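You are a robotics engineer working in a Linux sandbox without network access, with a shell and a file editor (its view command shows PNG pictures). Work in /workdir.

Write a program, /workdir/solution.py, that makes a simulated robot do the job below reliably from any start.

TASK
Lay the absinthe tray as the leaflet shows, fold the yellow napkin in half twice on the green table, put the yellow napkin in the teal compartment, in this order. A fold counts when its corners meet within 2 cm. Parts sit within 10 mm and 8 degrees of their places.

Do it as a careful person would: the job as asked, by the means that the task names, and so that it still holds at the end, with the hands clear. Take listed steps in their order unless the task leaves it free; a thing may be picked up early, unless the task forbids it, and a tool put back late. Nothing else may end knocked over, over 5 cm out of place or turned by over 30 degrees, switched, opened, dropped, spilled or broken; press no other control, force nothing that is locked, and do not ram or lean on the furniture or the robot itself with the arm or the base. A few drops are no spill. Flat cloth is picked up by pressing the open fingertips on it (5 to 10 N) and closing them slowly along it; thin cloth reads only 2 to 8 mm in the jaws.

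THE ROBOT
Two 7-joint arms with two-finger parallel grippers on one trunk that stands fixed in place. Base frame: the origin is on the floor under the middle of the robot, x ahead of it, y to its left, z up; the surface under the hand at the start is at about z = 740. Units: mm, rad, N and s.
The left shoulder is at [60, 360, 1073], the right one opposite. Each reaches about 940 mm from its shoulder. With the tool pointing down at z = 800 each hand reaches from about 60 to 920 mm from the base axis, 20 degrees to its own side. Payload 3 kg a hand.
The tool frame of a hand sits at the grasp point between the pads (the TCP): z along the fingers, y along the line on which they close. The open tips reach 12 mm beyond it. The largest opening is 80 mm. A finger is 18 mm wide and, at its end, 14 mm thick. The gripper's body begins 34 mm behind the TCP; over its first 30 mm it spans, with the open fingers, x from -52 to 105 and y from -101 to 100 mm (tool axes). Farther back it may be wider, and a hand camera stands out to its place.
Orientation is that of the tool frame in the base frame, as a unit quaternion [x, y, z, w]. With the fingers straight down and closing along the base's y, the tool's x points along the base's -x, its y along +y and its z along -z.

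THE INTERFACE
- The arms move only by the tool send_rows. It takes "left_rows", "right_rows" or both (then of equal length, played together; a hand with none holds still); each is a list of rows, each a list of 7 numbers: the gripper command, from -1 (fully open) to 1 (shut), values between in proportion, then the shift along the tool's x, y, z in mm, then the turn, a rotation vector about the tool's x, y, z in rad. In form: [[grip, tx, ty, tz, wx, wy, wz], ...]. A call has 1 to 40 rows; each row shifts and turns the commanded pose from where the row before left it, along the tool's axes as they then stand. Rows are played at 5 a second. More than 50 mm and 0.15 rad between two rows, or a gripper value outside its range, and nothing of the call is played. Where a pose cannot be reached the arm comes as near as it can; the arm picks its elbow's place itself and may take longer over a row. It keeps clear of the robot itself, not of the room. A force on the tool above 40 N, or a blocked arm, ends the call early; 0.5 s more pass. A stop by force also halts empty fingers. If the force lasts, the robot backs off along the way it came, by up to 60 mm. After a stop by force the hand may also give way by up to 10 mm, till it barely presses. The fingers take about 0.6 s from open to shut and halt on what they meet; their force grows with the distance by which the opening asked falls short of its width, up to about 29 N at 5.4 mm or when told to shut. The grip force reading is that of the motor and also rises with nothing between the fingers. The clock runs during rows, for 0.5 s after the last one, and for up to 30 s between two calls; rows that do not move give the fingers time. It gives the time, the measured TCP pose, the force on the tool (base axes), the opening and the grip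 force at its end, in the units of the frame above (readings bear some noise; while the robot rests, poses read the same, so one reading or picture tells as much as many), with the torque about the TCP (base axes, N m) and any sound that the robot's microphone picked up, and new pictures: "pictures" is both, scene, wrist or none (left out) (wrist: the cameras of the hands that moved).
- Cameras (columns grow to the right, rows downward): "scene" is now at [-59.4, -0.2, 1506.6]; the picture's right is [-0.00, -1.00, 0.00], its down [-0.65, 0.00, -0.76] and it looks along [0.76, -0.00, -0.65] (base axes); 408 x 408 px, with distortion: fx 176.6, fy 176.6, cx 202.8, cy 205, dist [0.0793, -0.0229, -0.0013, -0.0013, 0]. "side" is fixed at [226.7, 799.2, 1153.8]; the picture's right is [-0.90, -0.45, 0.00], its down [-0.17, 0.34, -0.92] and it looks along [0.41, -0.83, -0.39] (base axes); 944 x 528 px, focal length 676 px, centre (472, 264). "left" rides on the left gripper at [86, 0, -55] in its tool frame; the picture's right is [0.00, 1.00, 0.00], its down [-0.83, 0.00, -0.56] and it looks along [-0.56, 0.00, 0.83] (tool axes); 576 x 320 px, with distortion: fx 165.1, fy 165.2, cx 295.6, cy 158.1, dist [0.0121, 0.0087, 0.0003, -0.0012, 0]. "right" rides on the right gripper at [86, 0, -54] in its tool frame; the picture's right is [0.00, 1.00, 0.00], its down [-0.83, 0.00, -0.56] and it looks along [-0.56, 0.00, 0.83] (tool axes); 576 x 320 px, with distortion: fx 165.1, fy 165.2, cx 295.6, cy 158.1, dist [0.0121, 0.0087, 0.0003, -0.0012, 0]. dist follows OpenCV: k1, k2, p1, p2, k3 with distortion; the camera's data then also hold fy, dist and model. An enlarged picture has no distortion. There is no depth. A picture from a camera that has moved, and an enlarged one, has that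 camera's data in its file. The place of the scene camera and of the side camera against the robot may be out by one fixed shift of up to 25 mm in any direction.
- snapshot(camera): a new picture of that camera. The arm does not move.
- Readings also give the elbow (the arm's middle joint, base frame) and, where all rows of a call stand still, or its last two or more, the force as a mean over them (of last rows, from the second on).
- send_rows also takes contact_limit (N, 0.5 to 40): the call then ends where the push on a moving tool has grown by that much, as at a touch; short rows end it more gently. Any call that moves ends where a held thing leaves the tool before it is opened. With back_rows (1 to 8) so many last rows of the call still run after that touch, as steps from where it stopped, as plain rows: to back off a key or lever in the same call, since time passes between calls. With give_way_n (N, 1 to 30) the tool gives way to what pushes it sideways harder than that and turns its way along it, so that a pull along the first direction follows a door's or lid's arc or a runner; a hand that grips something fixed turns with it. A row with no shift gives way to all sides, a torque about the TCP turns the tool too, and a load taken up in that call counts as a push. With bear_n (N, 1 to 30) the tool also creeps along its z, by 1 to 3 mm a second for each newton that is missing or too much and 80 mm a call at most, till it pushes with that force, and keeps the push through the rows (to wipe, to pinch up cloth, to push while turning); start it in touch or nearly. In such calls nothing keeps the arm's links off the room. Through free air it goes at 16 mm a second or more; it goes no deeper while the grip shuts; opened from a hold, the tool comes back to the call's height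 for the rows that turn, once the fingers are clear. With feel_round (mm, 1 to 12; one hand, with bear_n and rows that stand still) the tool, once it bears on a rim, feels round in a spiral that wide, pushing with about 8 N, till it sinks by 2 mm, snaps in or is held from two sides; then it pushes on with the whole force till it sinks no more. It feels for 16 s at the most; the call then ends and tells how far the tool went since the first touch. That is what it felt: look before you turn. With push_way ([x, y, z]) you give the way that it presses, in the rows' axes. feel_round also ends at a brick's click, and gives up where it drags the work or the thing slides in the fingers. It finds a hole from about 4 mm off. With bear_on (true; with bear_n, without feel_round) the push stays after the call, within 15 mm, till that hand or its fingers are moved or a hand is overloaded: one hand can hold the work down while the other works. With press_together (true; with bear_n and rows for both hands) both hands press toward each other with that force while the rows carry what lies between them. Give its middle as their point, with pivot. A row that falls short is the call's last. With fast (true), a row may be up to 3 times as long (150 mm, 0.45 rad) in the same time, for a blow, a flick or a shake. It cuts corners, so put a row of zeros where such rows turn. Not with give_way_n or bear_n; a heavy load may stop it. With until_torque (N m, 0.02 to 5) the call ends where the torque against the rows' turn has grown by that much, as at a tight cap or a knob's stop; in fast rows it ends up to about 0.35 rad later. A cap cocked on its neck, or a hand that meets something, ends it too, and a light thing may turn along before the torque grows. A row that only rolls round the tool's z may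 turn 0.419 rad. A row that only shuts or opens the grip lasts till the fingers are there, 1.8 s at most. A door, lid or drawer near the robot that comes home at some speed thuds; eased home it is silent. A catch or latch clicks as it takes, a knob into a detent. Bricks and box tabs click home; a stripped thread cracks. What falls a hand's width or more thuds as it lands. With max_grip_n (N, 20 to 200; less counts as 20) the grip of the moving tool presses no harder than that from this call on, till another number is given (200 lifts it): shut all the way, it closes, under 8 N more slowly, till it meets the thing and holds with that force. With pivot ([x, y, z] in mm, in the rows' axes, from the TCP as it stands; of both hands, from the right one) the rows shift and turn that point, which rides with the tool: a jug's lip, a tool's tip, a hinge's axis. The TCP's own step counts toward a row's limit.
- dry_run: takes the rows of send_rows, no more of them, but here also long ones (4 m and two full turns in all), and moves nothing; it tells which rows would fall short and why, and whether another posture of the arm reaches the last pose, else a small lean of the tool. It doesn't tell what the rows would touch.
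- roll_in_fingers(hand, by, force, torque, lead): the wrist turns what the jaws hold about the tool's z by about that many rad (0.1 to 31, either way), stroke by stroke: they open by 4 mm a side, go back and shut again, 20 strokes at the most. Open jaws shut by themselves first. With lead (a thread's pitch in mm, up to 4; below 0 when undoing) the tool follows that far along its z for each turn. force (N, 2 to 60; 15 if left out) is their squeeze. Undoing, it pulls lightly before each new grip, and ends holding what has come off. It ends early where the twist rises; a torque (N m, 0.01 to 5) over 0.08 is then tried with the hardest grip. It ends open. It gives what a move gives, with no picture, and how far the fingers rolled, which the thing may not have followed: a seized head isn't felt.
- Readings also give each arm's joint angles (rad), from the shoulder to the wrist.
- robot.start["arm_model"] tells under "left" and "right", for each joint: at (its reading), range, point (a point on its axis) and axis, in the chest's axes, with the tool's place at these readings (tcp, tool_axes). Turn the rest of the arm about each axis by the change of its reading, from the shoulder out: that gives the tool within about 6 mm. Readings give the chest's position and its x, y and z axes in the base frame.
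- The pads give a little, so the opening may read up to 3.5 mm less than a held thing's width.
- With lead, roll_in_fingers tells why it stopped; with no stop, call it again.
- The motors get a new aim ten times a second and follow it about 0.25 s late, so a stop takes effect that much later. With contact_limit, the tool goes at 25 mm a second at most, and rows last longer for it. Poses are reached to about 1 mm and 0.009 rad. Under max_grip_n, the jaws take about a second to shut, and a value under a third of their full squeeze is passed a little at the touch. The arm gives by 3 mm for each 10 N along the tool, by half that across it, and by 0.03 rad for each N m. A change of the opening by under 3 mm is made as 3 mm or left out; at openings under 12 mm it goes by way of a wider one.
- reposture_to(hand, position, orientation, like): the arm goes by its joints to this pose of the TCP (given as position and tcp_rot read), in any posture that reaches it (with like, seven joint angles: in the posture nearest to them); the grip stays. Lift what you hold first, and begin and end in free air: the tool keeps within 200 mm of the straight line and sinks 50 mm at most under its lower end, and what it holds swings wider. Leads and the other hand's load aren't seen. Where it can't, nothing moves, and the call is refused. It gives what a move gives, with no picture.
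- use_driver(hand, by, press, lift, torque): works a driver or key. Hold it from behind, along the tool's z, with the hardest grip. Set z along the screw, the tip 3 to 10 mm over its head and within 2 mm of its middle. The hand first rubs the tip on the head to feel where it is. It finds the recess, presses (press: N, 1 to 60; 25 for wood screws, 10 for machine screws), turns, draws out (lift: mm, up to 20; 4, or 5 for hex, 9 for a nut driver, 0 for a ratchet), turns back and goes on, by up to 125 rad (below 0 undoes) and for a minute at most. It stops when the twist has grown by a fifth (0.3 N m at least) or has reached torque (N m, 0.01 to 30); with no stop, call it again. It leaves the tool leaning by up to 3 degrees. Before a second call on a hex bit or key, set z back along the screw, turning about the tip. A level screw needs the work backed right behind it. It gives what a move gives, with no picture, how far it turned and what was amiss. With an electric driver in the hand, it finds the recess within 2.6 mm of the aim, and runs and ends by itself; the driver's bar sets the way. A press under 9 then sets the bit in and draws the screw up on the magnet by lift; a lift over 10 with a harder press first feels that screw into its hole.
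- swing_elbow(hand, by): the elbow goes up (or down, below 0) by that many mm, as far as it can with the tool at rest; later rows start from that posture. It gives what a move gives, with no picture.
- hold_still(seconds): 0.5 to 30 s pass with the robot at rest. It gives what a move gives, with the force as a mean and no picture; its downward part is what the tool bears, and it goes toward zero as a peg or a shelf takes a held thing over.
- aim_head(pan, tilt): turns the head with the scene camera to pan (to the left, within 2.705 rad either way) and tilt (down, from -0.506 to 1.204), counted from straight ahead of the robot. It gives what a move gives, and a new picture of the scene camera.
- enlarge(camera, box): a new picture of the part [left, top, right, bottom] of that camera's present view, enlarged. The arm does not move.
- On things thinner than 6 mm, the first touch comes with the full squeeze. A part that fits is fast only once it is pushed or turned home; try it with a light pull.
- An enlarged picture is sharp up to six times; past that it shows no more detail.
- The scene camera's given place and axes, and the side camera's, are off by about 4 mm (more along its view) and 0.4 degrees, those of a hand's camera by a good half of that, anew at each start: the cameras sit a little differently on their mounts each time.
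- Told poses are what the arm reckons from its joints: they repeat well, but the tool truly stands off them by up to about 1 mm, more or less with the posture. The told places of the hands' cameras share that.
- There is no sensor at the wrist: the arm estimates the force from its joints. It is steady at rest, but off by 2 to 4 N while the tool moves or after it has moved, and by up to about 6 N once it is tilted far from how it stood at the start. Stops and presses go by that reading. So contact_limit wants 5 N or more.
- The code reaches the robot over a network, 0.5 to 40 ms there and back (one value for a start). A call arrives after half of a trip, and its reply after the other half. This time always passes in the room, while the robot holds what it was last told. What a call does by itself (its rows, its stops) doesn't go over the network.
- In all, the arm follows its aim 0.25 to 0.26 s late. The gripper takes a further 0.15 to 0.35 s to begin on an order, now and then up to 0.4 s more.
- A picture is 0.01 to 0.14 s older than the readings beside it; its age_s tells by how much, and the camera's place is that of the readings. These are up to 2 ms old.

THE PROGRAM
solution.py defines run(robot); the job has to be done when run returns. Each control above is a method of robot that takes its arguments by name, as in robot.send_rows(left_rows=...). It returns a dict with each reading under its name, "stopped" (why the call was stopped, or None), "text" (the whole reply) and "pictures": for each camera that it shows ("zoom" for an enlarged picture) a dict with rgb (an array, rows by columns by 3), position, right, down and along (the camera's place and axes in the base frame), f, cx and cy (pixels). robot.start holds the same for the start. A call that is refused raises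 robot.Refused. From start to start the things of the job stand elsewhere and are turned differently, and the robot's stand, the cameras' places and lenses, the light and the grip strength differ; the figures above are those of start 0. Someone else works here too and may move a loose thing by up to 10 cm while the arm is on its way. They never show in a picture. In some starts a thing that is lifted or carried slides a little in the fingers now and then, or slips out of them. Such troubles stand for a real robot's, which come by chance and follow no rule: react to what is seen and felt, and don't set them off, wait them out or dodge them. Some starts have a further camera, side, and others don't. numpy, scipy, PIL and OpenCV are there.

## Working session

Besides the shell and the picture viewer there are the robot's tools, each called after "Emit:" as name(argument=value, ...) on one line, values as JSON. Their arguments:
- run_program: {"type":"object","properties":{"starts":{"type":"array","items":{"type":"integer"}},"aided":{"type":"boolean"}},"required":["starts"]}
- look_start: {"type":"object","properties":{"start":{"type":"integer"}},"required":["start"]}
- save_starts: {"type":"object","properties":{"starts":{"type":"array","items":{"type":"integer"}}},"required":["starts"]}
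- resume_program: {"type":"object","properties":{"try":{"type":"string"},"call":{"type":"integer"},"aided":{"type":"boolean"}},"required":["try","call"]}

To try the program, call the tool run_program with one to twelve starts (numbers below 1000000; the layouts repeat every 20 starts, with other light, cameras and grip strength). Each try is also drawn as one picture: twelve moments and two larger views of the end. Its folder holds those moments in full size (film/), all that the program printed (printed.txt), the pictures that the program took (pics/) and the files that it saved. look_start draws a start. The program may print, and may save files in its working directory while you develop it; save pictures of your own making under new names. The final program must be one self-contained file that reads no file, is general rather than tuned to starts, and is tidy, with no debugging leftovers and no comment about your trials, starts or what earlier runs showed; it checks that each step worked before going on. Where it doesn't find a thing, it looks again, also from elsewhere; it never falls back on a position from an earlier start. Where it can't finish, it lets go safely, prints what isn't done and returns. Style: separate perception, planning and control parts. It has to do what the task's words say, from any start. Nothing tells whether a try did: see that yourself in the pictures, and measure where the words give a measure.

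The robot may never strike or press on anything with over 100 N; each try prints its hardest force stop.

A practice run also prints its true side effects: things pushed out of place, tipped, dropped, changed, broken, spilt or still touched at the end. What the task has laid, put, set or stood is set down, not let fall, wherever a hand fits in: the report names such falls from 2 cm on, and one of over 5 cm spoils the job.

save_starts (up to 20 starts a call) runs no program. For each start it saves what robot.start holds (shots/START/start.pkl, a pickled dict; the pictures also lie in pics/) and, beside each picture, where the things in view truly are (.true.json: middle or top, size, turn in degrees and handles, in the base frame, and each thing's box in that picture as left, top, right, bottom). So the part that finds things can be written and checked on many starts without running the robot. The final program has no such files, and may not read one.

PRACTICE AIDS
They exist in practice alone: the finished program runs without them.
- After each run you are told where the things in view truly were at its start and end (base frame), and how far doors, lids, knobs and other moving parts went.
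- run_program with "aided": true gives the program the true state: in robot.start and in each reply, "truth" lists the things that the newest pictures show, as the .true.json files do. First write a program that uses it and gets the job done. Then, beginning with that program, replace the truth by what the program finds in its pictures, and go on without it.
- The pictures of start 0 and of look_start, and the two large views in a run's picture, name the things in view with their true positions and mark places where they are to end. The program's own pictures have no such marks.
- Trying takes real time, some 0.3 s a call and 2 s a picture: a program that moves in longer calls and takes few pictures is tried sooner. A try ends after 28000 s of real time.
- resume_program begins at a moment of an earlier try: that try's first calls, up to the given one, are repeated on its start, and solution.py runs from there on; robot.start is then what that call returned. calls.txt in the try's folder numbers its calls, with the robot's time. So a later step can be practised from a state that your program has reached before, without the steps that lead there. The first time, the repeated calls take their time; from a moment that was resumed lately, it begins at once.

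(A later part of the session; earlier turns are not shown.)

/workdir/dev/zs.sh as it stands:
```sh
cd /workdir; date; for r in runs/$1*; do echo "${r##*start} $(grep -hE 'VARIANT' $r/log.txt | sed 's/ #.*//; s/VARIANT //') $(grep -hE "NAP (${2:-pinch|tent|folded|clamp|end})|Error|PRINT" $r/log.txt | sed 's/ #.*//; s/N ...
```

Emit:
run_program(starts=[746,748,750,751,752,755,756,757,742,743,753,758], aided=true)

```text
start 746: the program ran to its end; ended at 500 s after 245 calls; force stops 0; side effects: none; picture: runs/081_start746/film.png
truly, at the start (base frame, mm): walnut serving tray middle [735.0, -216.0, 751.0], turned 93.0 degrees; corked water carafe middle [834.0, 354.0, 794.0], turned -136.0 degrees; green-rimmed saucer middle [537.0, 326.0, 749.0], turned -85.0 degrees; absinthe glass middle [679.0, 325.0, 803.0], turned 152.0 degrees; slotted spoon middle [670.0, 492.0, 760.0], turned 158.0 degrees; sugar cube middle [779.0, 288.0, 748.0], turned -101.0 degrees; yellow napkin middle [688.0, 95.0, 740.0], its own corners [[523.0, 244.0, 741.0], [539.0, -58.0, 741.0], [843.0, -48.0, 741.0], [827.0, 254.0, 741.0]], 100% lying open; green table top [820.0, 100.0, 740.0], turned -90.0 degrees; teal compartment top [801.0, -212.0, 746.0], turned 93.0 degrees; spoon rest middle [687.0, 485.0, 749.0], turned -112.0 degrees
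truly, at the end (base frame, mm): walnut serving tray middle [735.0, -216.0, 751.0], turned 93.0 degrees; corked water carafe middle [628.0, -160.0, 800.0], turned -178.0 degrees; green-rimmed saucer middle [634.0, -257.0, 755.0], turned -21.0 degrees; absinthe glass middle [634.0, -259.0, 814.0], turned 140.0 degrees; slotted spoon middle [637.0, -289.0, 880.0], turned -87.0 degrees; sugar cube middle [635.0, -263.0, 888.0], turned -176.0 degrees; yellow napkin middle [806.0, -194.0, 749.0], its own corners [[723.0, -131.0, 747.0], [726.0, -135.0, 748.0], [734.0, -147.0, 766.0], [733.0, -133.0, 747.0]], 27% lying open; green table top [820.0, 100.0, 740.0], turned -90.0 degrees; teal compartment top [801.0, -212.0, 746.0], turned 93.0 degrees; spoon rest middle [687.0, 485.0, 749.0], turned -112.0 degrees; leaflet middle [1010.0, 135.0, 873.0], turned -90.0 degrees
Looking again: stopped in row 5 (right hand): the held thing left the tool; the commanded pose is now the measured one

start 748: the program ran to its end; ended at 522 s after 251 calls; force stops 0; side effects: none; picture: runs/081_start748/film.png
truly, at the start (base frame, mm): walnut serving tray middle [672.0, -430.0, 751.0], turned -85.0 degrees; corked water carafe middle [768.0, 220.0, 794.0], turned 40.0 degrees; green-rimmed saucer middle [542.0, 170.0, 749.0], turned -91.0 degrees; absinthe glass middle [613.0, 420.0, 803.0], turned -74.0 degrees; slotted spoon middle [651.0, 325.0, 760.0], turned 180.0 degrees; sugar cube middle [566.0, 251.0, 748.0], turned 2.0 degrees; yellow napkin middle [650.0, -15.0, 740.0], its own corners [[490.0, 137.0, 741.0], [499.0, -164.0, 741.0], [802.0, -160.0, 741.0], [790.0, 142.0, 741.0]], 100% lying open; green table top [820.0, -50.0, 740.0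], turned -90.0 degrees; teal compartment top [606.0, -435.0, 746.0], turned -85.0 degrees; spoon rest middle [670.0, 325.0, 749.0], turned -90.0 degrees
truly, at the end (base frame, mm): walnut serving tray middle [672.0, -430.0, 751.0], turned -85.0 degrees; corked water carafe middle [781.0, -481.0, 800.0], turned -30.0 degrees; green-rimmed saucer middle [773.0, -382.0, 755.0], turned -146.0 degrees; absinthe glass middle [773.0, -381.0, 814.0], turned -145.0 degrees; slotted spoon middle [771.0, -355.0, 880.0], turned 95.0 degrees; sugar cube middle [774.0, -381.0, 888.0], turned -86.0 degrees; yellow napkin middle [613.0, -418.0, 754.0], its own corners [[671.0, -345.0, 748.0], [681.0, -345.0, 748.0], [686.0, -344.0, 747.0], [659.0, -361.0, 754.0]], 27% lying open; green table top [820.0, -50.0, 740.0], turned -90.0 degrees; teal compartment top [606.0, -435.0, 746.0], turned -85.0 degrees

start 750: the program ran to its end; ended at 805 s after 408 calls; force stops 0; side effects: none; picture: runs/081_start750/film.png
truly, at the start (base frame, mm): walnut serving tray middle [535.0, -536.0, 751.0], turned -81.0 degrees; corked water carafe middle [564.0, 114.0, 794.0], turned 178.0 degrees; green-rimmed saucer middle [383.0, 170.0, 749.0], turned -88.0 degrees; absinthe glass middle [759.0, 249.0, 803.0], turned 40.0 degrees; slotted spoon middle [479.0, 314.0, 760.0], turned -152.0 degrees; sugar cube middle [498.0, 101.0, 748.0], turned -33.0 degrees; yellow napkin middle [476.0, -106.0, 740.0], its own corners [[315.0, 47.0, 741.0], [324.0, -256.0, 741.0], [627.0, -253.0, 741.0], [619.0, 50.0, 741.0]], 100% lying open; green table top [620.0, -100.0, 740.0], turned -90.0 degrees; teal compartment top [470.0, -546.0, 746.0], turned -81.0 degrees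; leaflet middle [771.0, -124.0, 873.0], turned -88.0 degrees
truly, at the end (base frame, mm): walnut serving tray middle [535.0, -536.0, 751.0], turned -81.0 degrees; corked water carafe middle [648.0, -580.0, 800.0], turned 111.0 degrees; green-rimmed saucer middle [630.0, -479.0, 755.0], turned -157.0 degrees; absinthe glass middle [630.0, -481.0, 814.0], turned -26.0 degrees; slotted spoon middle [627.0, -456.0, 880.0], turned 99.0 degrees; sugar cube middle [632.0, -481.0, 888.0], turned -81.0 degrees; yellow napkin middle [455.0, -543.0, 750.0], its own corners [[520.0, -464.0, 747.0], [511.0, -461.0, 748.0], [506.0, -465.0, 750.0], [514.0, -475.0, 747.0]], 28% lying open; green table top [620.0, -100.0, 740.0], turned -90.0 degrees; teal compartment top [470.0, -546.0, 746.0], turned -81.0 degrees; spoon rest middle [496.0, 323.0, 749.0], turned -62.0 degrees
Looking again: stopped in row 4 (right hand): the held thing left the tool; the commanded pose is now the measured one
Looking again: stopped in row 4 (right hand): the held thing left the tool; the commanded pose is now the measured one
Looking again: the saucer is not where it was
Looking again: stopped in row 6 (right hand): the held thing left the tool; the commanded pose is now the measured one
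Looking again: stopped in row 5 (right hand): the held thing left the tool; the commanded pose is now the measured one
Looking again: stopped in row 7 (right hand): the held thing left the tool; the commanded pose is now the measured one

start 751: the program ran to its end; ended at 682 s after 362 calls; force stops 0; side effects: none; picture: runs/081_start751/film.png
truly, at the start (base frame, mm): walnut serving tray middle [773.0, -477.0, 751.0], turned -77.0 degrees; corked water carafe middle [876.0, 353.0, 794.0], turned -53.0 degrees; green-rimmed saucer middle [600.0, 179.0, 749.0], turned -96.0 degrees; absinthe glass middle [862.0, 211.0, 803.0], turned 103.0 degrees; slotted spoon middle [656.0, 335.0, 760.0], turned -159.0 degrees; sugar cube middle [871.0, -65.0, 748.0], turned -76.0 degrees; yellow napkin middle [666.0, -46.0, 740.0], its own corners [[503.0, 104.0, 741.0], [516.0, -198.0, 741.0], [820.0, -190.0, 741.0], [806.0, 112.0, 741.0]], 100% lying open; green table top [820.0, -50.0, 740.0], turned -90.0 degrees; teal compartment top [709.0, -491.0, 746.0], turned -77.0 degrees
truly, at the end (base frame, mm): walnut serving tray middle [773.0, -477.0, 751.0], turned -77.0 degrees; corked water carafe middle [886.0, -516.0, 800.0], turned -161.0 degrees; green-rimmed saucer middle [865.0, -417.0, 755.0], turned -141.0 degrees; absinthe glass middle [865.0, -417.0, 814.0], turned -5.0 degrees; slotted spoon middle [860.0, -392.0, 880.0], turned 103.0 degrees; sugar cube middle [864.0, -416.0, 888.0], turned -168.0 degrees; yellow napkin middle [590.0, 56.0, 748.0], its own corners [[626.0, 144.0, 741.0], [597.0, 126.0, 746.0], [569.0, 119.0, 747.0], [625.0, 131.0, 741.0]], 22% lying open; green table top [820.0, -50.0, 740.0], turned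 -90.0 degrees; teal compartment top [709.0, -491.0, 746.0], turned -77.0 degrees; spoon rest middle [674.0, 342.0, 749.0], turned -69.0 degrees; leaflet middle [1019.0, -74.0, 873.0], turned -83.0 degrees
Looking again: stopped in row 6 (right hand): the held thing left the tool; the commanded pose is now the measured one
Looking again: the napkin is not seen lying folded twice
Looking again: the napkin is not seen lying folded twice
Looking again: the napkin is not seen lying folded twice
Looking again: the napkin is not seen lying folded twice
Looking again: the napkin is not seen lying folded twice
Looking again: the napkin is not seen lying folded twice
Not done: putting the napkin in the teal compartment (given up after 6 tries)

start 752: the program ran to its end; ended at 1238 s after 712 calls; force stops 0; side effects: none; picture: runs/081_start752/film.png
truly, at the start (base frame, mm): walnut serving tray middle [486.0, -429.0, 751.0], turned 130.0 degrees; corked water carafe middle [352.0, 402.0, 794.0], turned -109.0 degrees; green-rimmed saucer middle [345.0, 202.0, 749.0], turned -92.0 degrees; absinthe glass middle [468.0, 235.0, 803.0], turned 92.0 degrees; slotted spoon middle [536.0, 337.0, 760.0], turned 177.0 degrees; sugar cube middle [481.0, 42.0, 749.0], turned -70.0 degrees; yellow napkin middle [466.0, -46.0, 740.0], its own corners [[303.0, 104.0, 741.0], [316.0, -198.0, 741.0], [620.0, -190.0, 741.0], [606.0, 112.0, 741.0]], 100% lying open; green table top [620.0, -50.0, 740.0], turned -90.0 degrees; teal compartment top [536.0, -387.0, 746.0], turned 130.0 degrees; leaflet middle [779.0, 70.0, 873.0], turned -85.0 degrees; spoon rest middle [555.0, 336.0, 749.0], turned -93.0 degrees
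truly, at the end (base frame, mm): walnut serving tray middle [486.0, -429.0, 751.0], turned 130.0 degrees; corked water carafe middle [352.0, 402.0, 794.0], turned -109.0 degrees; green-rimmed saucer middle [345.0, 202.0, 749.0], turned -92.0 degrees; absinthe glass middle [468.0, 235.0, 803.0], turned 92.0 degrees; slotted spoon middle [536.0, 337.0, 760.0], turned 177.0 degrees; sugar cube middle [481.0, 42.0, 749.0], turned -70.0 degrees; yellow napkin middle [466.0, -46.0, 740.0], its own corners [[303.0, 104.0, 741.0], [316.0, -198.0, 741.0], [620.0, -190.0, 741.0], [606.0, 112.0, 741.0]], 100% lying open; green table top [620.0, -50.0, 740.0], turned -90.0 degrees; teal compartment top [536.0, -387.0, 746.0], turned 130.0 degrees; leaflet middle [779.0, 70.0, 873.0], turned -85.0 degrees; spoon rest middle [555.0, 336.0, 749.0], turned -93.0 degrees
Looking again: the right hand fell short
Looking again: the right hand fell short
Looking again: the right hand fell short
Looking again: the right hand fell short
Looking again: the right hand fell short
Looking again: the right hand fell short
Looking again: the right hand fell short
Looking again: the right hand fell short
Looking again: the right hand fell short
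Looking again: the right hand fell short
Looking again: the right hand fell short
Looking again: the right hand fell short
Looking again: the right hand fell short
Looking again: the right hand fell short
Looking again: the right hand fell short
Looking again: the right hand fell short
Looking again: the right hand fell short
Looking again: the right hand fell short
Looking again: the right hand fell short
Looking again: the right hand fell short
Looking again: the right hand fell short
Looking again: the right hand fell short
Looking again: the right hand fell short
Looking again: the right hand fell short
Looking again: the right hand fell short
Looking again: the right hand fell short
Looking again: the right hand fell short
Looking again: the right hand fell short
Looking again: the right hand fell short
Looking again: the right hand fell short
Looking again: the right hand fell short
Looking again: the right hand fell short
Looking again: the right hand fell short
Looking again: the right hand fell short
Looking again: the right hand fell short
Looking again: the right hand fell short
Looking again: the right hand fell short
Looking again: the right hand fell short
Looking again: the right hand fell short
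Looking again: the right hand fell short
Not done: laying the tray, the first fold, the second fold, putting the napkin in the teal compartment (given up after 40 tries)

start 755: the program ran to its end; ended at 393 s after 230 calls; force stops 0; side effects: none; picture: runs/081_start755/film.png
truly, at the start (base frame, mm): walnut serving tray middle [714.0, -431.0, 751.0], turned -134.0 degrees; corked water carafe middle [783.0, 160.0, 794.0], turned -89.0 degrees; green-rimmed saucer middle [554.0, 225.0, 749.0], turned -180.0 degrees; absinthe glass middle [689.0, 156.0, 803.0], turned -100.0 degrees; slotted spoon middle [689.0, 345.0, 760.0], turned -165.0 degrees; sugar cube middle [807.0, 54.0, 749.0], turned -4.0 degrees; yellow napkin middle [666.0, -46.0, 740.0], its own corners [[503.0, 104.0, 741.0], [516.0, -198.0, 741.0], [820.0, -191.0, 741.0], [806.0, 112.0, 741.0]], 100% lying open; green table top [820.0, -50.0, 740.0], turned -90.0 degrees; teal compartment top [666.0, -385.0, 746.0], turned -134.0 degrees
truly, at the end (base frame, mm): walnut serving tray middle [714.0, -431.0, 751.0], turned -134.0 degrees; corked water carafe middle [745.0, -546.0, 800.0], turned -45.0 degrees; green-rimmed saucer middle [814.0, -473.0, 755.0], turned 123.0 degrees; absinthe glass middle [815.0, -471.0, 814.0], turned -114.0 degrees; slotted spoon middle [825.0, -464.0, 880.0], turned 46.0 degrees; sugar cube middle [807.0, 54.0, 749.0], turned -4.0 degrees; yellow napkin middle [666.0, -46.0, 740.0], its own corners [[503.0, 104.0, 741.0], [516.0, -198.0, 741.0], [820.0, -191.0, 741.0], [806.0, 112.0, 741.0]], 100% lying open; green table top [820.0, -50.0, 740.0], turned -90.0 degrees; teal compartment top [666.0, -385.0, 746.0], turned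 -134.0 degrees
Looking again: stopped in row 4 (right hand): the held thing left the tool; the commanded pose is now the measured one
Looking again: the spoon is not where it was
Not done: laying the tray, the first fold, the second fold, putting the napkin in the teal compartment (given up after 40 tries)

start 756: the program ran to its end; ended at 428 s after 224 calls; force stops 0; side effects: none; picture: runs/081_start756/film.png
truly, at the start (base frame, mm): walnut serving tray middle [512.0, -321.0, 751.0], turned -108.0 degrees; corked water carafe middle [667.0, 34.0, 794.0], turned -122.0 degrees; green-rimmed saucer middle [380.0, 251.0, 749.0], turned -102.0 degrees; absinthe glass middle [553.0, 250.0, 803.0], turned -118.0 degrees; slotted spoon middle [449.0, 366.0, 760.0], turned 177.0 degrees; sugar cube middle [411.0, 94.0, 749.0], turned 61.0 degrees; yellow napkin middle [466.0, 4.0, 740.0], its own corners [[303.0, 154.0, 741.0], [316.0, -148.0, 741.0], [620.0, -141.0, 741.0], [606.0, 162.0, 741.0]], 100% lying open; green table top [620.0, 0.0, 740.0], turned -90.0 degrees; teal compartment top [449.0, -300.0, 746.0], turned -108.0 degrees; leaflet middle [853.0, 12.0, 873.0], turned -89.0 degrees; spoon rest middle [468.0, 365.0, 749.0], turned -93.0 degrees
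truly, at the end (base frame, mm): walnut serving tray middle [512.0, -321.0, 751.0], turned -108.0 degrees; corked water carafe middle [591.0, -412.0, 800.0], turned -151.0 degrees; green-rimmed saucer middle [622.0, -314.0, 755.0], turned 166.0 degrees; absinthe glass middle [622.0, -314.0, 814.0], turned -166.0 degrees; slotted spoon middle [630.0, -292.0, 880.0], turned 72.0 degrees; sugar cube middle [623.0, -315.0, 888.0], turned 72.0 degrees; yellow napkin middle [436.0, -321.0, 755.0], its own corners [[490.0, -396.0, 749.0], [484.0, -401.0, 748.0], [478.0, -408.0, 747.0], [484.0, -375.0, 750.0]], 24% lying open; green table top [620.0, 0.0, 740.0], turned -90.0 degrees; teal compartment top [449.0, -300.0, 746.0], turned -108.0 degrees; spoon rest middle [468.0, 365.0, 749.0], turned -93.0 degrees

start 757: the program ran to its end; ended at 574 s after 294 calls; force stops 0; side effects: none; picture: runs/081_start757/film.png
truly, at the start (base frame, mm): walnut serving tray middle [659.0, -206.0, 751.0], turned 76.0 degrees; corked water carafe middle [815.0, 295.0, 794.0], turned 42.0 degrees; green-rimmed saucer middle [527.0, 340.0, 749.0], turned -93.0 degrees; absinthe glass middle [705.0, 350.0, 803.0], turned -93.0 degrees; slotted spoon middle [706.0, 505.0, 760.0], turned 152.0 degrees; sugar cube middle [613.0, 305.0, 748.0], turned -152.0 degrees; yellow napkin middle [616.0, 104.0, 740.0], its own corners [[453.0, 254.0, 741.0], [466.0, -48.0, 741.0], [770.0, -41.0, 741.0], [756.0, 262.0, 741.0]], 100% lying open; green table top [770.0, 100.0, 740.0], turned -90.0 degrees; teal compartment top [723.0, -222.0, 746.0], turned 76.0 degrees; spoon rest middle [723.0, 497.0, 749.0], turned -118.0 degrees; leaflet middle [985.0, 176.0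, 873.0], turned -93.0 degrees
truly, at the end (base frame, mm): walnut serving tray middle [659.0, -206.0, 751.0], turned 76.0 degrees; corked water carafe middle [575.0, -122.0, 800.0], turned -62.0 degrees; green-rimmed saucer middle [549.0, -219.0, 755.0], turned -154.0 degrees; absinthe glass middle [550.0, -219.0, 814.0], turned -136.0 degrees; slotted spoon middle [543.0, -244.0, 880.0], turned -104.0 degrees; sugar cube middle [550.0, -223.0, 888.0], turned 166.0 degrees; yellow napkin middle [731.0, -223.0, 750.0], its own corners [[681.0, -135.0, 747.0], [675.0, -146.0, 748.0], [672.0, -152.0, 750.0], [687.0, -141.0, 747.0]], 28% lying open; green table top [770.0, 100.0, 740.0], turned -90.0 degrees; teal compartment top [723.0, -222.0, 746.0], turned 76.0 degrees
Looking again: stopped in row 6 (right hand): the held thing left the tool; the commanded pose is now the measured one
Looking again: the spoon is not in the fingers

start 742: the program ran to its end; ended at 450 s after 218 calls; force stops 0; side effects: none; picture: runs/081_start742/film.png
truly, at the start (base frame, mm): walnut serving tray middle [623.0, -251.0, 751.0], turned 97.0 degrees; corked water carafe middle [813.0, 105.0, 794.0], turned 175.0 degrees; green-rimmed saucer middle [558.0, 295.0, 749.0], turned -115.0 degrees; absinthe glass middle [852.0, 414.0, 803.0], turned -180.0 degrees; slotted spoon middle [596.0, 458.0, 760.0], turned 175.0 degrees; sugar cube middle [695.0, 297.0, 748.0], turned 4.0 degrees; yellow napkin middle [616.0, 54.0, 740.0], its own corners [[453.0, 204.0, 741.0], [466.0, -98.0, 741.0], [770.0, -91.0, 741.0], [756.0, 212.0, 741.0]], 100% lying open; green table top [770.0, 50.0, 740.0], turned -90.0 degrees; teal compartment top [689.0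, -243.0, 746.0], turned 97.0 degrees; spoon rest middle [615.0, 456.0, 749.0], turned -95.0 degrees
truly, at the end (base frame, mm): walnut serving tray middle [623.0, -251.0, 751.0], turned 97.0 degrees; corked water carafe middle [515.0, -203.0, 800.0], turned 108.0 degrees; green-rimmed saucer middle [528.0, -303.0, 755.0], turned -49.0 degrees; absinthe glass middle [528.0, -303.0, 814.0], turned 158.0 degrees; slotted spoon middle [531.0, -327.0, 880.0], turned -83.0 degrees; sugar cube middle [528.0, -303.0, 888.0], turned 7.0 degrees; yellow napkin middle [696.0, -246.0, 752.0], its own corners [[633.0, -318.0, 748.0], [627.0, -316.0, 748.0], [623.0, -317.0, 747.0], [649.0, -307.0, 753.0]], 27% lying open; green table top [770.0, 50.0, 740.0], turned -90.0 degrees; teal compartment top [689.0, -243.0, 746.0], turned 97.0 degrees; spoon rest middle [615.0, 456.0, 749.0], turned -95.0 degrees; leaflet middle [973.0, 94.0, 873.0], turned -86.0 degrees

start 743: the program ran to its end; ended at 671 s after 355 calls; force stops 0; side effects: none; picture: runs/081_start743/film.png
truly, at the start (base frame, mm): walnut serving tray middle [638.0, -368.0, 751.0], turned 100.0 degrees; corked water carafe middle [754.0, 332.0, 794.0], turned 29.0 degrees; green-rimmed saucer middle [451.0, 242.0, 749.0], turned -73.0 degrees; absinthe glass middle [671.0, 218.0, 803.0], turned 71.0 degrees; slotted spoon middle [580.0, 422.0, 760.0], turned -176.0 degrees; sugar cube middle [426.0, 374.0, 748.0], turned -91.0 degrees; yellow napkin middle [566.0, 4.0, 740.0], its own corners [[403.0, 154.0, 741.0], [416.0, -148.0, 741.0], [720.0, -141.0, 741.0], [706.0, 162.0, 741.0]], 100% lying open; green table top [720.0, 0.0, 740.0], turned -90.0 degrees; teal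 compartment top [703.0, -356.0, 746.0], turned 100.0 degrees; spoon rest middle [599.0, 424.0, 749.0], turned -86.0 degrees; leaflet middle [897.0, 8.0, 873.0], turned -84.0 degrees
truly, at the end (base frame, mm): walnut serving tray middle [638.0, -368.0, 751.0], turned 100.0 degrees; corked water carafe middle [527.0, -328.0, 800.0], turned 25.0 degrees; green-rimmed saucer middle [546.0, -420.0, 755.0], turned -33.0 degrees; absinthe glass middle [546.0, -423.0, 814.0], turned 68.0 degrees; slotted spoon middle [551.0, -448.0, 880.0], turned -79.0 degrees; sugar cube middle [544.0, -424.0, 888.0], turned -169.0 degrees; yellow napkin middle [715.0, -363.0, 750.0], its own corners [[651.0, -441.0, 747.0], [654.0, -439.0, 748.0], [662.0, -440.0, 750.0], [655.0, -433.0, 747.0]], 27% lying open; green table top [720.0, 0.0, 740.0], turned -90.0 degrees; teal compartment top [703.0, -356.0, 746.0], turned 100.0 degrees; spoon rest middle [599.0, 424.0, 749.0], turned -86.0 degrees; leaflet middle [897.0, 8.0, 873.0], turned -84.0 degrees
Looking again: stopped in row 4 (right hand): the held thing left the tool; the commanded pose is now the measured one
Looking again: stopped in row 4 (right hand): the held thing left the tool; the commanded pose is now the measured one
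Looking again: the fingers met something over the saucer
Looking again: the fingers met something over the saucer

start 753: the program ran to its end; ended at 1074 s after 655 calls; force stops 0; side effects: none; picture: runs/081_start753/film.png
truly, at the start (base frame, mm): walnut serving tray middle [674.0, -414.0, 751.0], turned 65.0 degrees; corked water carafe middle [788.0, 158.0, 794.0], turned 119.0 degrees; green-rimmed saucer middle [434.0, 242.0, 749.0], turned -26.0 degrees; absinthe glass middle [577.0, 214.0, 803.0], turned -5.0 degrees; slotted spoon middle [567.0, 368.0, 760.0], turned 180.0 degrees; sugar cube middle [718.0, 437.0, 748.0], turned -84.0 degrees; yellow napkin middle [543.0, -3.0, 740.0], its own corners [[371.0, 137.0, 741.0], [403.0, -164.0, 741.0], [705.0, -138.0, 741.0], [673.0, 163.0, 741.0]], 100% lying open; green table top [720.0, 0.0, 740.0], turned -90.0 degrees; teal compartment top [733.0, -442.0, 746.0], turned 65.0 degrees; spoon rest middle [586.0, 368.0, 749.0], turned -90.0 degrees; leaflet middle [958.0, 5.0, 873.0], turned -93.0 degrees
truly, at the end (base frame, mm): walnut serving tray middle [677.0, -414.0, 751.0], turned 65.0 degrees; corked water carafe middle [612.0, -316.0, 800.0], turned 124.0 degrees; green-rimmed saucer middle [566.0, -411.0, 755.0], turned 43.0 degrees; absinthe glass middle [566.0, -410.0, 814.0], turned -61.0 degrees; slotted spoon middle [555.0, -432.0, 880.0], turned -115.0 degrees; sugar cube middle [567.0, -407.0, 888.0], turned 156.0 degrees; yellow napkin middle [737.0, -453.0, 749.0], its own corners [[638.0, -482.0, 748.0], [647.0, -483.0, 749.0], [652.0, -485.0, 750.0], [650.0, -479.0, 747.0]], 28% lying open; green table top [720.0, 0.0, 740.0], turned -90.0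 degrees; teal compartment top [737.0, -442.0, 746.0], turned 65.0 degrees; spoon rest middle [586.0, 368.0, 749.0], turned -90.0 degrees
Looking again: stopped in row 6 (right hand): the held thing left the tool; the commanded pose is now the measured one
Looking again: stopped in row 4 (right hand): the held thing left the tool; the commanded pose is now the measured one
Looking again: stopped in row 6 (right hand): the held thing left the tool; the commanded pose is now the measured one
Looking again: the fingers met something over the saucer
Looking again: the fingers met something over the saucer
Looking again: the fingers met something over the saucer
Looking again: the fingers met something over the saucer
Looking again: the fingers met something over the saucer
Looking again: the fingers met something over the saucer
Looking again: the fingers met something over the saucer
Looking again: the fingers met something over the saucer
Looking again: the fingers met something over the saucer
Looking again: the fingers met something over the saucer
Looking again: the fingers met something over the saucer
Looking again: the fingers met something over the saucer
Looking again: the fingers met something over the saucer
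Looking again: the fingers met something over the saucer

start 758: the program ran to its end; ended at 1397 s after 955 calls; force stops 0; side effects: none; picture: runs/081_start758/film.png
truly, at the start (base frame, mm): walnut serving tray middle [585.0, -408.0, 751.0], turned -163.0 degrees; corked water carafe middle [656.0, 218.0, 794.0], turned 92.0 degrees; green-rimmed saucer middle [439.0, 247.0, 749.0], turned 176.0 degrees; absinthe glass middle [709.0, 381.0, 803.0], turned -34.0 degrees; slotted spoon middle [436.0, 395.0, 760.0], turned 161.0 degrees; sugar cube middle [531.0, 63.0, 749.0], turned 179.0 degrees; yellow napkin middle [516.0, 4.0, 740.0], its own corners [[353.0, 154.0, 741.0], [366.0, -148.0, 741.0], [670.0, -140.0, 741.0], [656.0, 162.0, 741.0]], 100% lying open; green table top [670.0, 0.0, 740.0], turned -90.0 degrees; teal compartment top [565.0, -345.0, 746.0], turned -163.0 degrees; leaflet middle [884.0, 79.0, 873.0], turned -87.0 degrees; spoon rest middle [454.0, 389.0, 749.0], turned -109.0 degrees
truly, at the end (base frame, mm): walnut serving tray middle [585.0, -408.0, 751.0], turned -163.0 degrees; corked water carafe middle [555.0, -524.0, 800.0], turned 48.0 degrees; green-rimmed saucer middle [649.0, -500.0, 755.0], turned 35.0 degrees; absinthe glass middle [709.0, 381.0, 803.0], turned -34.0 degrees; slotted spoon middle [436.0, 395.0, 760.0], turned 161.0 degrees; sugar cube middle [531.0, 63.0, 749.0], turned 179.0 degrees; yellow napkin middle [516.0, 4.0, 740.0], its own corners [[353.0, 154.0, 741.0], [366.0, -148.0, 741.0], [670.0, -140.0, 741.0], [656.0, 162.0, 741.0]], 100% lying open; green table top [670.0, 0.0, 740.0], turned -90.0 degrees; teal compartment top [565.0, -345.0, 746.0], turned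 -163.0 degrees; leaflet middle [884.0, 79.0, 873.0], turned -87.0 degrees; spoon rest middle [454.0, 389.0, 749.0], turned -109.0 degrees
Looking again: the fingers met something over the saucer
Looking again: the fingers met something over the saucer
Looking again: the fingers met something over the saucer
Looking again: the fingers met something over the saucer
Looking again: the fingers met something over the saucer
Looking again: the fingers met something over the saucer
Looking again: the fingers met something over the saucer
Looking again: the fingers met something over the saucer
Looking again: the fingers met something over the saucer
Looking again: the fingers met something over the saucer
Looking again: the fingers met something over the saucer
Looking again: the fingers met something over the saucer
Looking again: the fingers met something over the saucer
Looking again: the fingers met something over the saucer
Looking again: the fingers met something over the saucer
Looking again: the fingers met something over the saucer
Looking again: the fingers met something over the saucer
Looking again: the fingers met something over the saucer
Looking again: the fingers met something over the saucer
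Looking again: the fingers met something over the saucer
Looking again: the fingers met something over the saucer
Looking again: the fingers met something over the saucer
Looking again: the fingers met something over the saucer
Looking again: the fingers met something over the saucer
Looking again: the fingers met something over the saucer
Looking again: the fingers met something over the saucer
Looking again: the fingers met something over the saucer
Looking again: the fingers met something over the saucer
Looking again: the fingers met something over the saucer
Looking again: the fingers met something over the saucer
Looking again: the fingers met something over the saucer
Looking again: the fingers met something over the saucer
Looking again: the fingers met something over the saucer
Looking again: the fingers met something over the saucer
Looking again: the fingers met something over the saucer
Looking again: the fingers met something over the saucer
Looking again: the fingers met something over the saucer
Looking again: the fingers met something over the saucer
Not done: laying the tray, the first fold, the second fold, putting the napkin in the teal compartment (given up after 40 tries)
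```

```bash
cd /workdir; bash dev/zs.sh 081 'strip|folded|rel|end' 700; echo; head -40 runs/081_start752/log.txt | cut -c1-260
```

```text
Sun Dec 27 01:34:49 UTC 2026
742 0 strip 0.50 y 34 [[4,2],[-6,-6],[-301,-7],[-300,-3]] hang 29|folded S 13.6 [[-4,5],[8,-1],[-1,-4],[-3,0]] way -142 B [[23,-3],[16,-14],[13,-5],[18,-4]]|folded S 13.3 [[-4,5],[8,0],[-1,-5],[-2,0]] way -7 B |folded S 13.4 [[-4,5],[8,-1],[-1,-5],[-3,1]] way 6 B |folded S 13.4 [[-4,5],[8,-1],[-1,-5],[-3,1]] way 6 B |folded S 13.0 [[-4,5],[8,-1],[-2,-5],[-2,0]] way 6 B |rel way 135 yaw 96 lean [0.,0.]|rel a S 15.1 [[-1,4,51],[-2,8,38],[1,-3,47],[1,-3,48]]|rel c S 28.5 [[44,2,2],[25,8,7],[49,-7,1],[46,-4,2]]|end S 28.5 [[-3,0],[7,-16],[-2,10],[-1,6]]|
753 0 PRINT Looking again: stopped in row 6 (right hand): the held thing left the tool; the commanded pose is now the measured one|PRINT Looking again: stopped in row 4 (right hand): the held thing left the tool; the commanded pose is now the measured one|PRINT Looking again: stopped in row 6 (right hand): the held thing left the tool; the commanded pose is now the measured one|PRINT Looking again: the fingers met something over the saucer|PRINT Looking again: the fingers met something over the saucer|PRINT Looking again: the fingers met something over the saucer|PRINT Looking again: the fingers met something over the saucer|PRINT Looking again: the fingers met something over the saucer|PRINT Look
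756 0 strip 0.50 y -6 [[1,2],[-9,-6],[-307,-13],[-302,-8]] hang 29|folded S 13.0 [[-3,5],[9,0],[-2,-6],[-4,0]] way -137 B [[12,-2],[7,-14],[1,-3],[7,-1]]|folded S 12.8 [[-3,5],[8,1],[-2,-6],[-4,0]] way -6 B |folded S 13.6 [[-3,5],[9,1],[-2,-6],[-3,0]] way -15 B |folded S 13.6 [[-3,5],[9,1],[-2,-6],[-3,0]] way -15 B |folded S 13.4 [[-3,5],[8,1],[-2,-6],[-3,0]] way -19 B |rel way 45 yaw 71 lean [0.,0.]|rel a S 18.8 [[1,4,51],[0,3,38],[-2,-8,53],[-3,-7,53]]|rel c S 33.7 [[51,-6,3],[29,-2,4],[56,-22,1],[52,-14,2]]|end S 33.7 [[-6,0],[4,-20],[3,14],[-1,6]]|
758 0 PRINT Looking again: the fingers met something over the saucer|PRINT Looking again: the fingers met something over the saucer|PRINT Looking again: the fingers met something over the saucer|PRINT Looking again: the fingers met something over the saucer|PRINT Looking again: the fingers met something over the saucer|PRINT Looking again: the fingers met something over the saucer|PRINT Looking again: the fingers met something over the saucer|PRINT Looking again: the fingers met something over the saucer|PRINT Looking again: the fingers met something over the saucer|PRINT Looking again: the fingers met something over the saucer|PRINT Looking again: the fingers met something over the saucer|PRINT L
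743 1 PRINT Looking again: stopped in row 4 (right hand): the held thing left the tool; the commanded pose is now the measured one|PRINT Looking again: stopped in row 4 (right hand): the held thing left the tool; the commanded pose is now the measured one|PRINT Looking again: the fingers met something over the saucer|PRINT Looking again: the fingers met something over the saucer|strip 0.49 y -24 [[1,0],[-6,-8],[-303,-10],[-302,-8]] hang 28|folded S 11.9 [[-2,5],[8,0],[-3,-4],[-2,0]] way -136 B [[12,-3],[7,-12],[3,-1],[7,-2]]|folded S 13.6 [[-1,5],[8,0],[-4,-5],[-2,0]] way -4 B |folded S 13.6 [[-2,4],[8,0],[-4,-5],[-3,0]] way -15 B |folded S 13.6 [[-2,4],[8,0],[-4,-5],[-3,0]] way -14 B |folded S 13
750 1 PRINT Looking again: stopped in row 4 (right hand): the held thing left the tool; the commanded pose is now the measured one|PRINT Looking again: stopped in row 4 (right hand): the held thing left the tool; the commanded pose is now the measured one|PRINT Looking again: the saucer is not where it was|PRINT Looking again: stopped in row 6 (right hand): the held thing left the tool; the commanded pose is now the measured one|PRINT Looking again: stopped in row 5 (right hand): the held thing left the tool; the commanded pose is now the measured one|PRINT Looking again: stopped in row 7 (right hand): the held thing left the tool; the commanded pose is now the measured one|strip 0.50 y -4 [[2,1],
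752 1 PRINT Looking again: the right hand fell short|PRINT Looking again: the right hand fell short|PRINT Looking again: the right hand fell short|PRINT Looking again: the right hand fell short|PRINT Looking again: the right hand fell short|PRINT Looking again: the right hand fell short|PRINT Looking again: the right hand fell short|PRINT Looking again: the right hand fell short|PRINT Looking again: the right hand fell short|PRINT Looking again: the right hand fell short|PRINT Looking again: the right hand fell short|PRINT Looking again: the right hand fell short|PRINT Looking again: the right hand fell short|PRINT Looking again: the right hand fell short|PRINT Looking again: the right hand fell s
757 1 PRINT Looking again: stopped in row 6 (right hand): the held thing left the tool; the commanded pose is now the measured one|PRINT Looking again: the spoon is not in the fingers|strip 0.49 y 74 [[2,1],[-8,-5],[-305,-9],[-301,-5]] hang 28|folded S 11.4 [[-1,6],[8,-1],[-3,-4],[-3,-2]] way -139 B [[14,-4],[7,-12],[5,-1],[7,-1]]|folded S 11.8 [[-1,6],[8,0],[-3,-4],[-3,-1]] way -5 B |folded S 11.4 [[-1,6],[8,-1],[-3,-4],[-4,-1]] way 14 B |folded S 11.4 [[-1,6],[8,-1],[-3,-4],[-4,-1]] way 14 B |folded S 12.8 [[-1,6],[8,0],[-3,-5],[-3,-1]] way 15 B |rel way 45 yaw -105 lean [0.,16.]|rel a S 15.7 [[3,-1,51],[0,-5,43],[4,9,49],[5,7,48]]|rel c S 19.5 [[46,-8,1],[37,-10,1],[36,9,4],[39,3,2]]|end S 19.5
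746 2 PRINT Looking again: stopped in row 5 (right hand): the held thing left the tool; the commanded pose is now the measured one|strip 0.48 y 55 [[0,0],[-8,-8],[-304,-11],[-301,-5]] hang 37|folded S 26.4 [[-6,4],[5,0],[4,-10],[-3,6]] way -133 B [[15,-2],[10,-13],[0,-11],[16,-5]]|folded S 26.8 [[-6,4],[6,1],[3,-11],[-2,7]] way -1 B |folded S 28.4 [[-6,4],[6,0],[3,-11],[-2,7]] way 12 B |rel way 45 yaw -102 lean [0.,0.]|rel a S 13.7 [[0,-2,70],[-2,-8,59],[-1,0,69],[-1,-4,72]]|rel c S 27.2 [[62,-7,1],[53,-13,1],[43,-3,20],[57,-6,2]]|end S 27.2 [[-5,6],[4,3],[3,-11],[-3,2]]|
748 2 strip 0.49 y 36 [[1,1],[-7,-7],[-306,-10],[-302,-6]] hang 29|folded S 12.1 [[-2,4],[8,-1],[-3,-3],[-4,0]] way -136 B [[12,-2],[7,-12],[5,-1],[8,0]]|folded S 12.8 [[-2,4],[9,-1],[-3,-3],[-4,0]] way -4 B |folded S 13.0 [[-2,4],[9,0],[-3,-3],[-4,-1]] way 6 B |rel way 135 yaw 96 lean [0.,0.]|rel a S 14.8 [[-1,1,74],[-2,6,62],[1,-4,73],[0,-1,73]]|rel c S 32.7 [[60,8,2],[40,7,8],[71,-2,1],[67,1,2]]|end S 32.7 [[-4,-3],[11,-16],[-4,12],[-3,7]]|
751 2 PRINT Looking again: stopped in row 6 (right hand): the held thing left the tool; the commanded pose is now the measured one|strip 0.44 y 34 [[-1,3],[-12,-3],[-284,-13],[-293,-4]] hang 39|strip 0.43 y 35 [[1,1],[-11,-4],[-281,-13],[-293,-7]] hang 40|strip 0.43 y 35 [[0,2],[-9,-5],[-276,-13],[-280,-9]] hang 33|PRINT Looking again: the napkin is not seen lying folded twice|PRINT Looking again: the napkin is not seen lying folded twice|PRINT Looking again: the napkin is not seen lying folded twice|PRINT Looking again: the napkin is not seen lying folded twice|PRINT Looking again: the napkin is not seen lying folded twice|PRINT Looking again: the napkin is not seen lying folded twice|PRINT Not d
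755 2 PRINT Looking again: stopped in row 4 (right hand): the held thing left the tool; the commanded pose is now the measured one|PRINT Looking again: the spoon is not where it was|PRINT Not done: laying the tray, the first fold, the second fold, putting the napkin in the teal compartment (given up after 40 tries)|

VARIANT 1 #0
  rec table fit 0.78 err [-0.2,0.,0.,0.] cpu 1.17 #12
  rec leaflet fit 0.70 err [1.,-0.9,0.,0.3] cpu 1.40 #12
  rec tray fit 0.88 err [1.5,-1.6,0.,-0.5] cpu 3.27 #12
  rec rest fit 0.87 err [-0.7,-0.1,0.,-0.2] cpu 1.51 #12
  rec saucer fit 0.97 err [-0.9,1.6,0.,0.] cpu 0.64 #12
  rec carafe fit 0.72 err [-0.4,-0.3,0.,0.] cpu 0.63 #12
  rec spoon fit 0.77 err [-0.7,0.1,0.,-0.7] cpu 2.33 #12
  rec cube fit 0.44 err [0.5,-1.5,-1.,1.] cpu 1.14 #12
  rec glass fit 0.47 err [-0.6,1.,0.,-0.] cpu 1.08 #12
  see tray 1 10 fit 0.77 err [1.8,-0.7,0.,-0.4] moved 1 #16
PLAN carafe right cost 1.1 spot None yaw 75 pitch 10 rel roll 0 spin 15 cpu 0.4 #16
  STOP right None [3.1,-18.4,1.] [354.7,383.3,973.,1.3,0.2,0.] [0.9,0.9,0.5,1.1,-0.4,1.1,0.1] ['right hand out of reach, approached as far as the arm can: row 33 (row 33: the arm would meet the other arm; short by 18.0 mm and 0.035 rad)'] #17
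PRINT Looking again: the right hand fell short #17
  REFUSED reposture right [354.7,383.3,973.,1.3,0.2,0.] #18
  see table 8 12 fit 0.83 err [-0.8,0.,0.,0.] moved 12 #31
  rec table fit 0.83 err [-0.8,0.,0.,0.] cpu 1.12 #31
  see leaflet 8 12 fit 0.74 err [1.6,-0.7,0.,0.3] moved 1 #31
  rec leaflet fit 0.74 err [1.,-0.9,0.,0.3] cpu 0.44 #31
  see tray 8 12 fit 0.88 err [1.7,-1.9,0.,-0.4] moved 1 #31
  rec tray fit 0.88 err [1.8,-0.7,0.,-0.4] cpu 0.35 #31
  see rest 8 12 fit 0.86 err [-0.9,-0.8,0.,-0.1] moved 1 #31
  rec rest fit 0.86 err [-0.7,-0.1,0.,-0.2] cpu 0.09 #31
  see saucer 8 12 fit 0.96 err [-1.,1.2,0.,0.] moved 0 #31
  rec saucer fit 0.96 err [-0.9,1.6,0.,0.] cpu 0.04 #31
  see carafe 8 12 fit 0.70 err [-0.5,-0.9,0.,0.] moved 1 #31
  rec carafe fit 0.70 err [-0.4,-0.3,0.,0.] cpu 0.03 #31
  see spoon 8 12 fit 0.77 err [-0.7,-0.3,0.,-0.5] moved 0 #31
  rec spoon fit 0.77 err [-0.7,0.1,0.,-0.7] cpu 0.08 #31
  see cube 8 12 fit 0.43 err [0.2,-2.3,-1.,0.4] moved 1 #31
  rec cube fit 0.43 err [0.5,-1.5,-1.,1.] cpu 0.05 #31
  see glass 8 12 fit 0.45 err [-0.4,0.6,0.,-0.] moved 0 #31
  rec glass fit 0.45 err [-0.6,1.,0.,-0.] cpu 0.06 #31
PLAN carafe right cost 1.1 spot None yaw 75 pitch 10 rel roll 0 spin 15 cpu 0.4 #31
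  STOP right None [9.4,-23.3,1.] [361.,378.4,973.,1.3,0.2,0.] [0.9,0.9,0.5,1.1,-0.4,1.1,0.1] ['right hand out of reach, approached as far as the arm can: row 29 (row 29: the arm would meet the other arm; short by 25.0 mm and 0.052 rad)'] #33
PRINT Looking again: the right hand fell short #33
  REFUSED reposture right [361.,378.4,973.,1.3,0.2,0.] #34
  see table 8 12 fit 0.73 err [-0.4,0.,0.,0.] moved 3 #47
  rec table fit 0.73 err [-0.8,0.,0.,0.] cpu 1.05 #47
  see leaflet 8 12 fit 0.72 err [1.3,-1.5,0.,0.4] moved 1 #47
```

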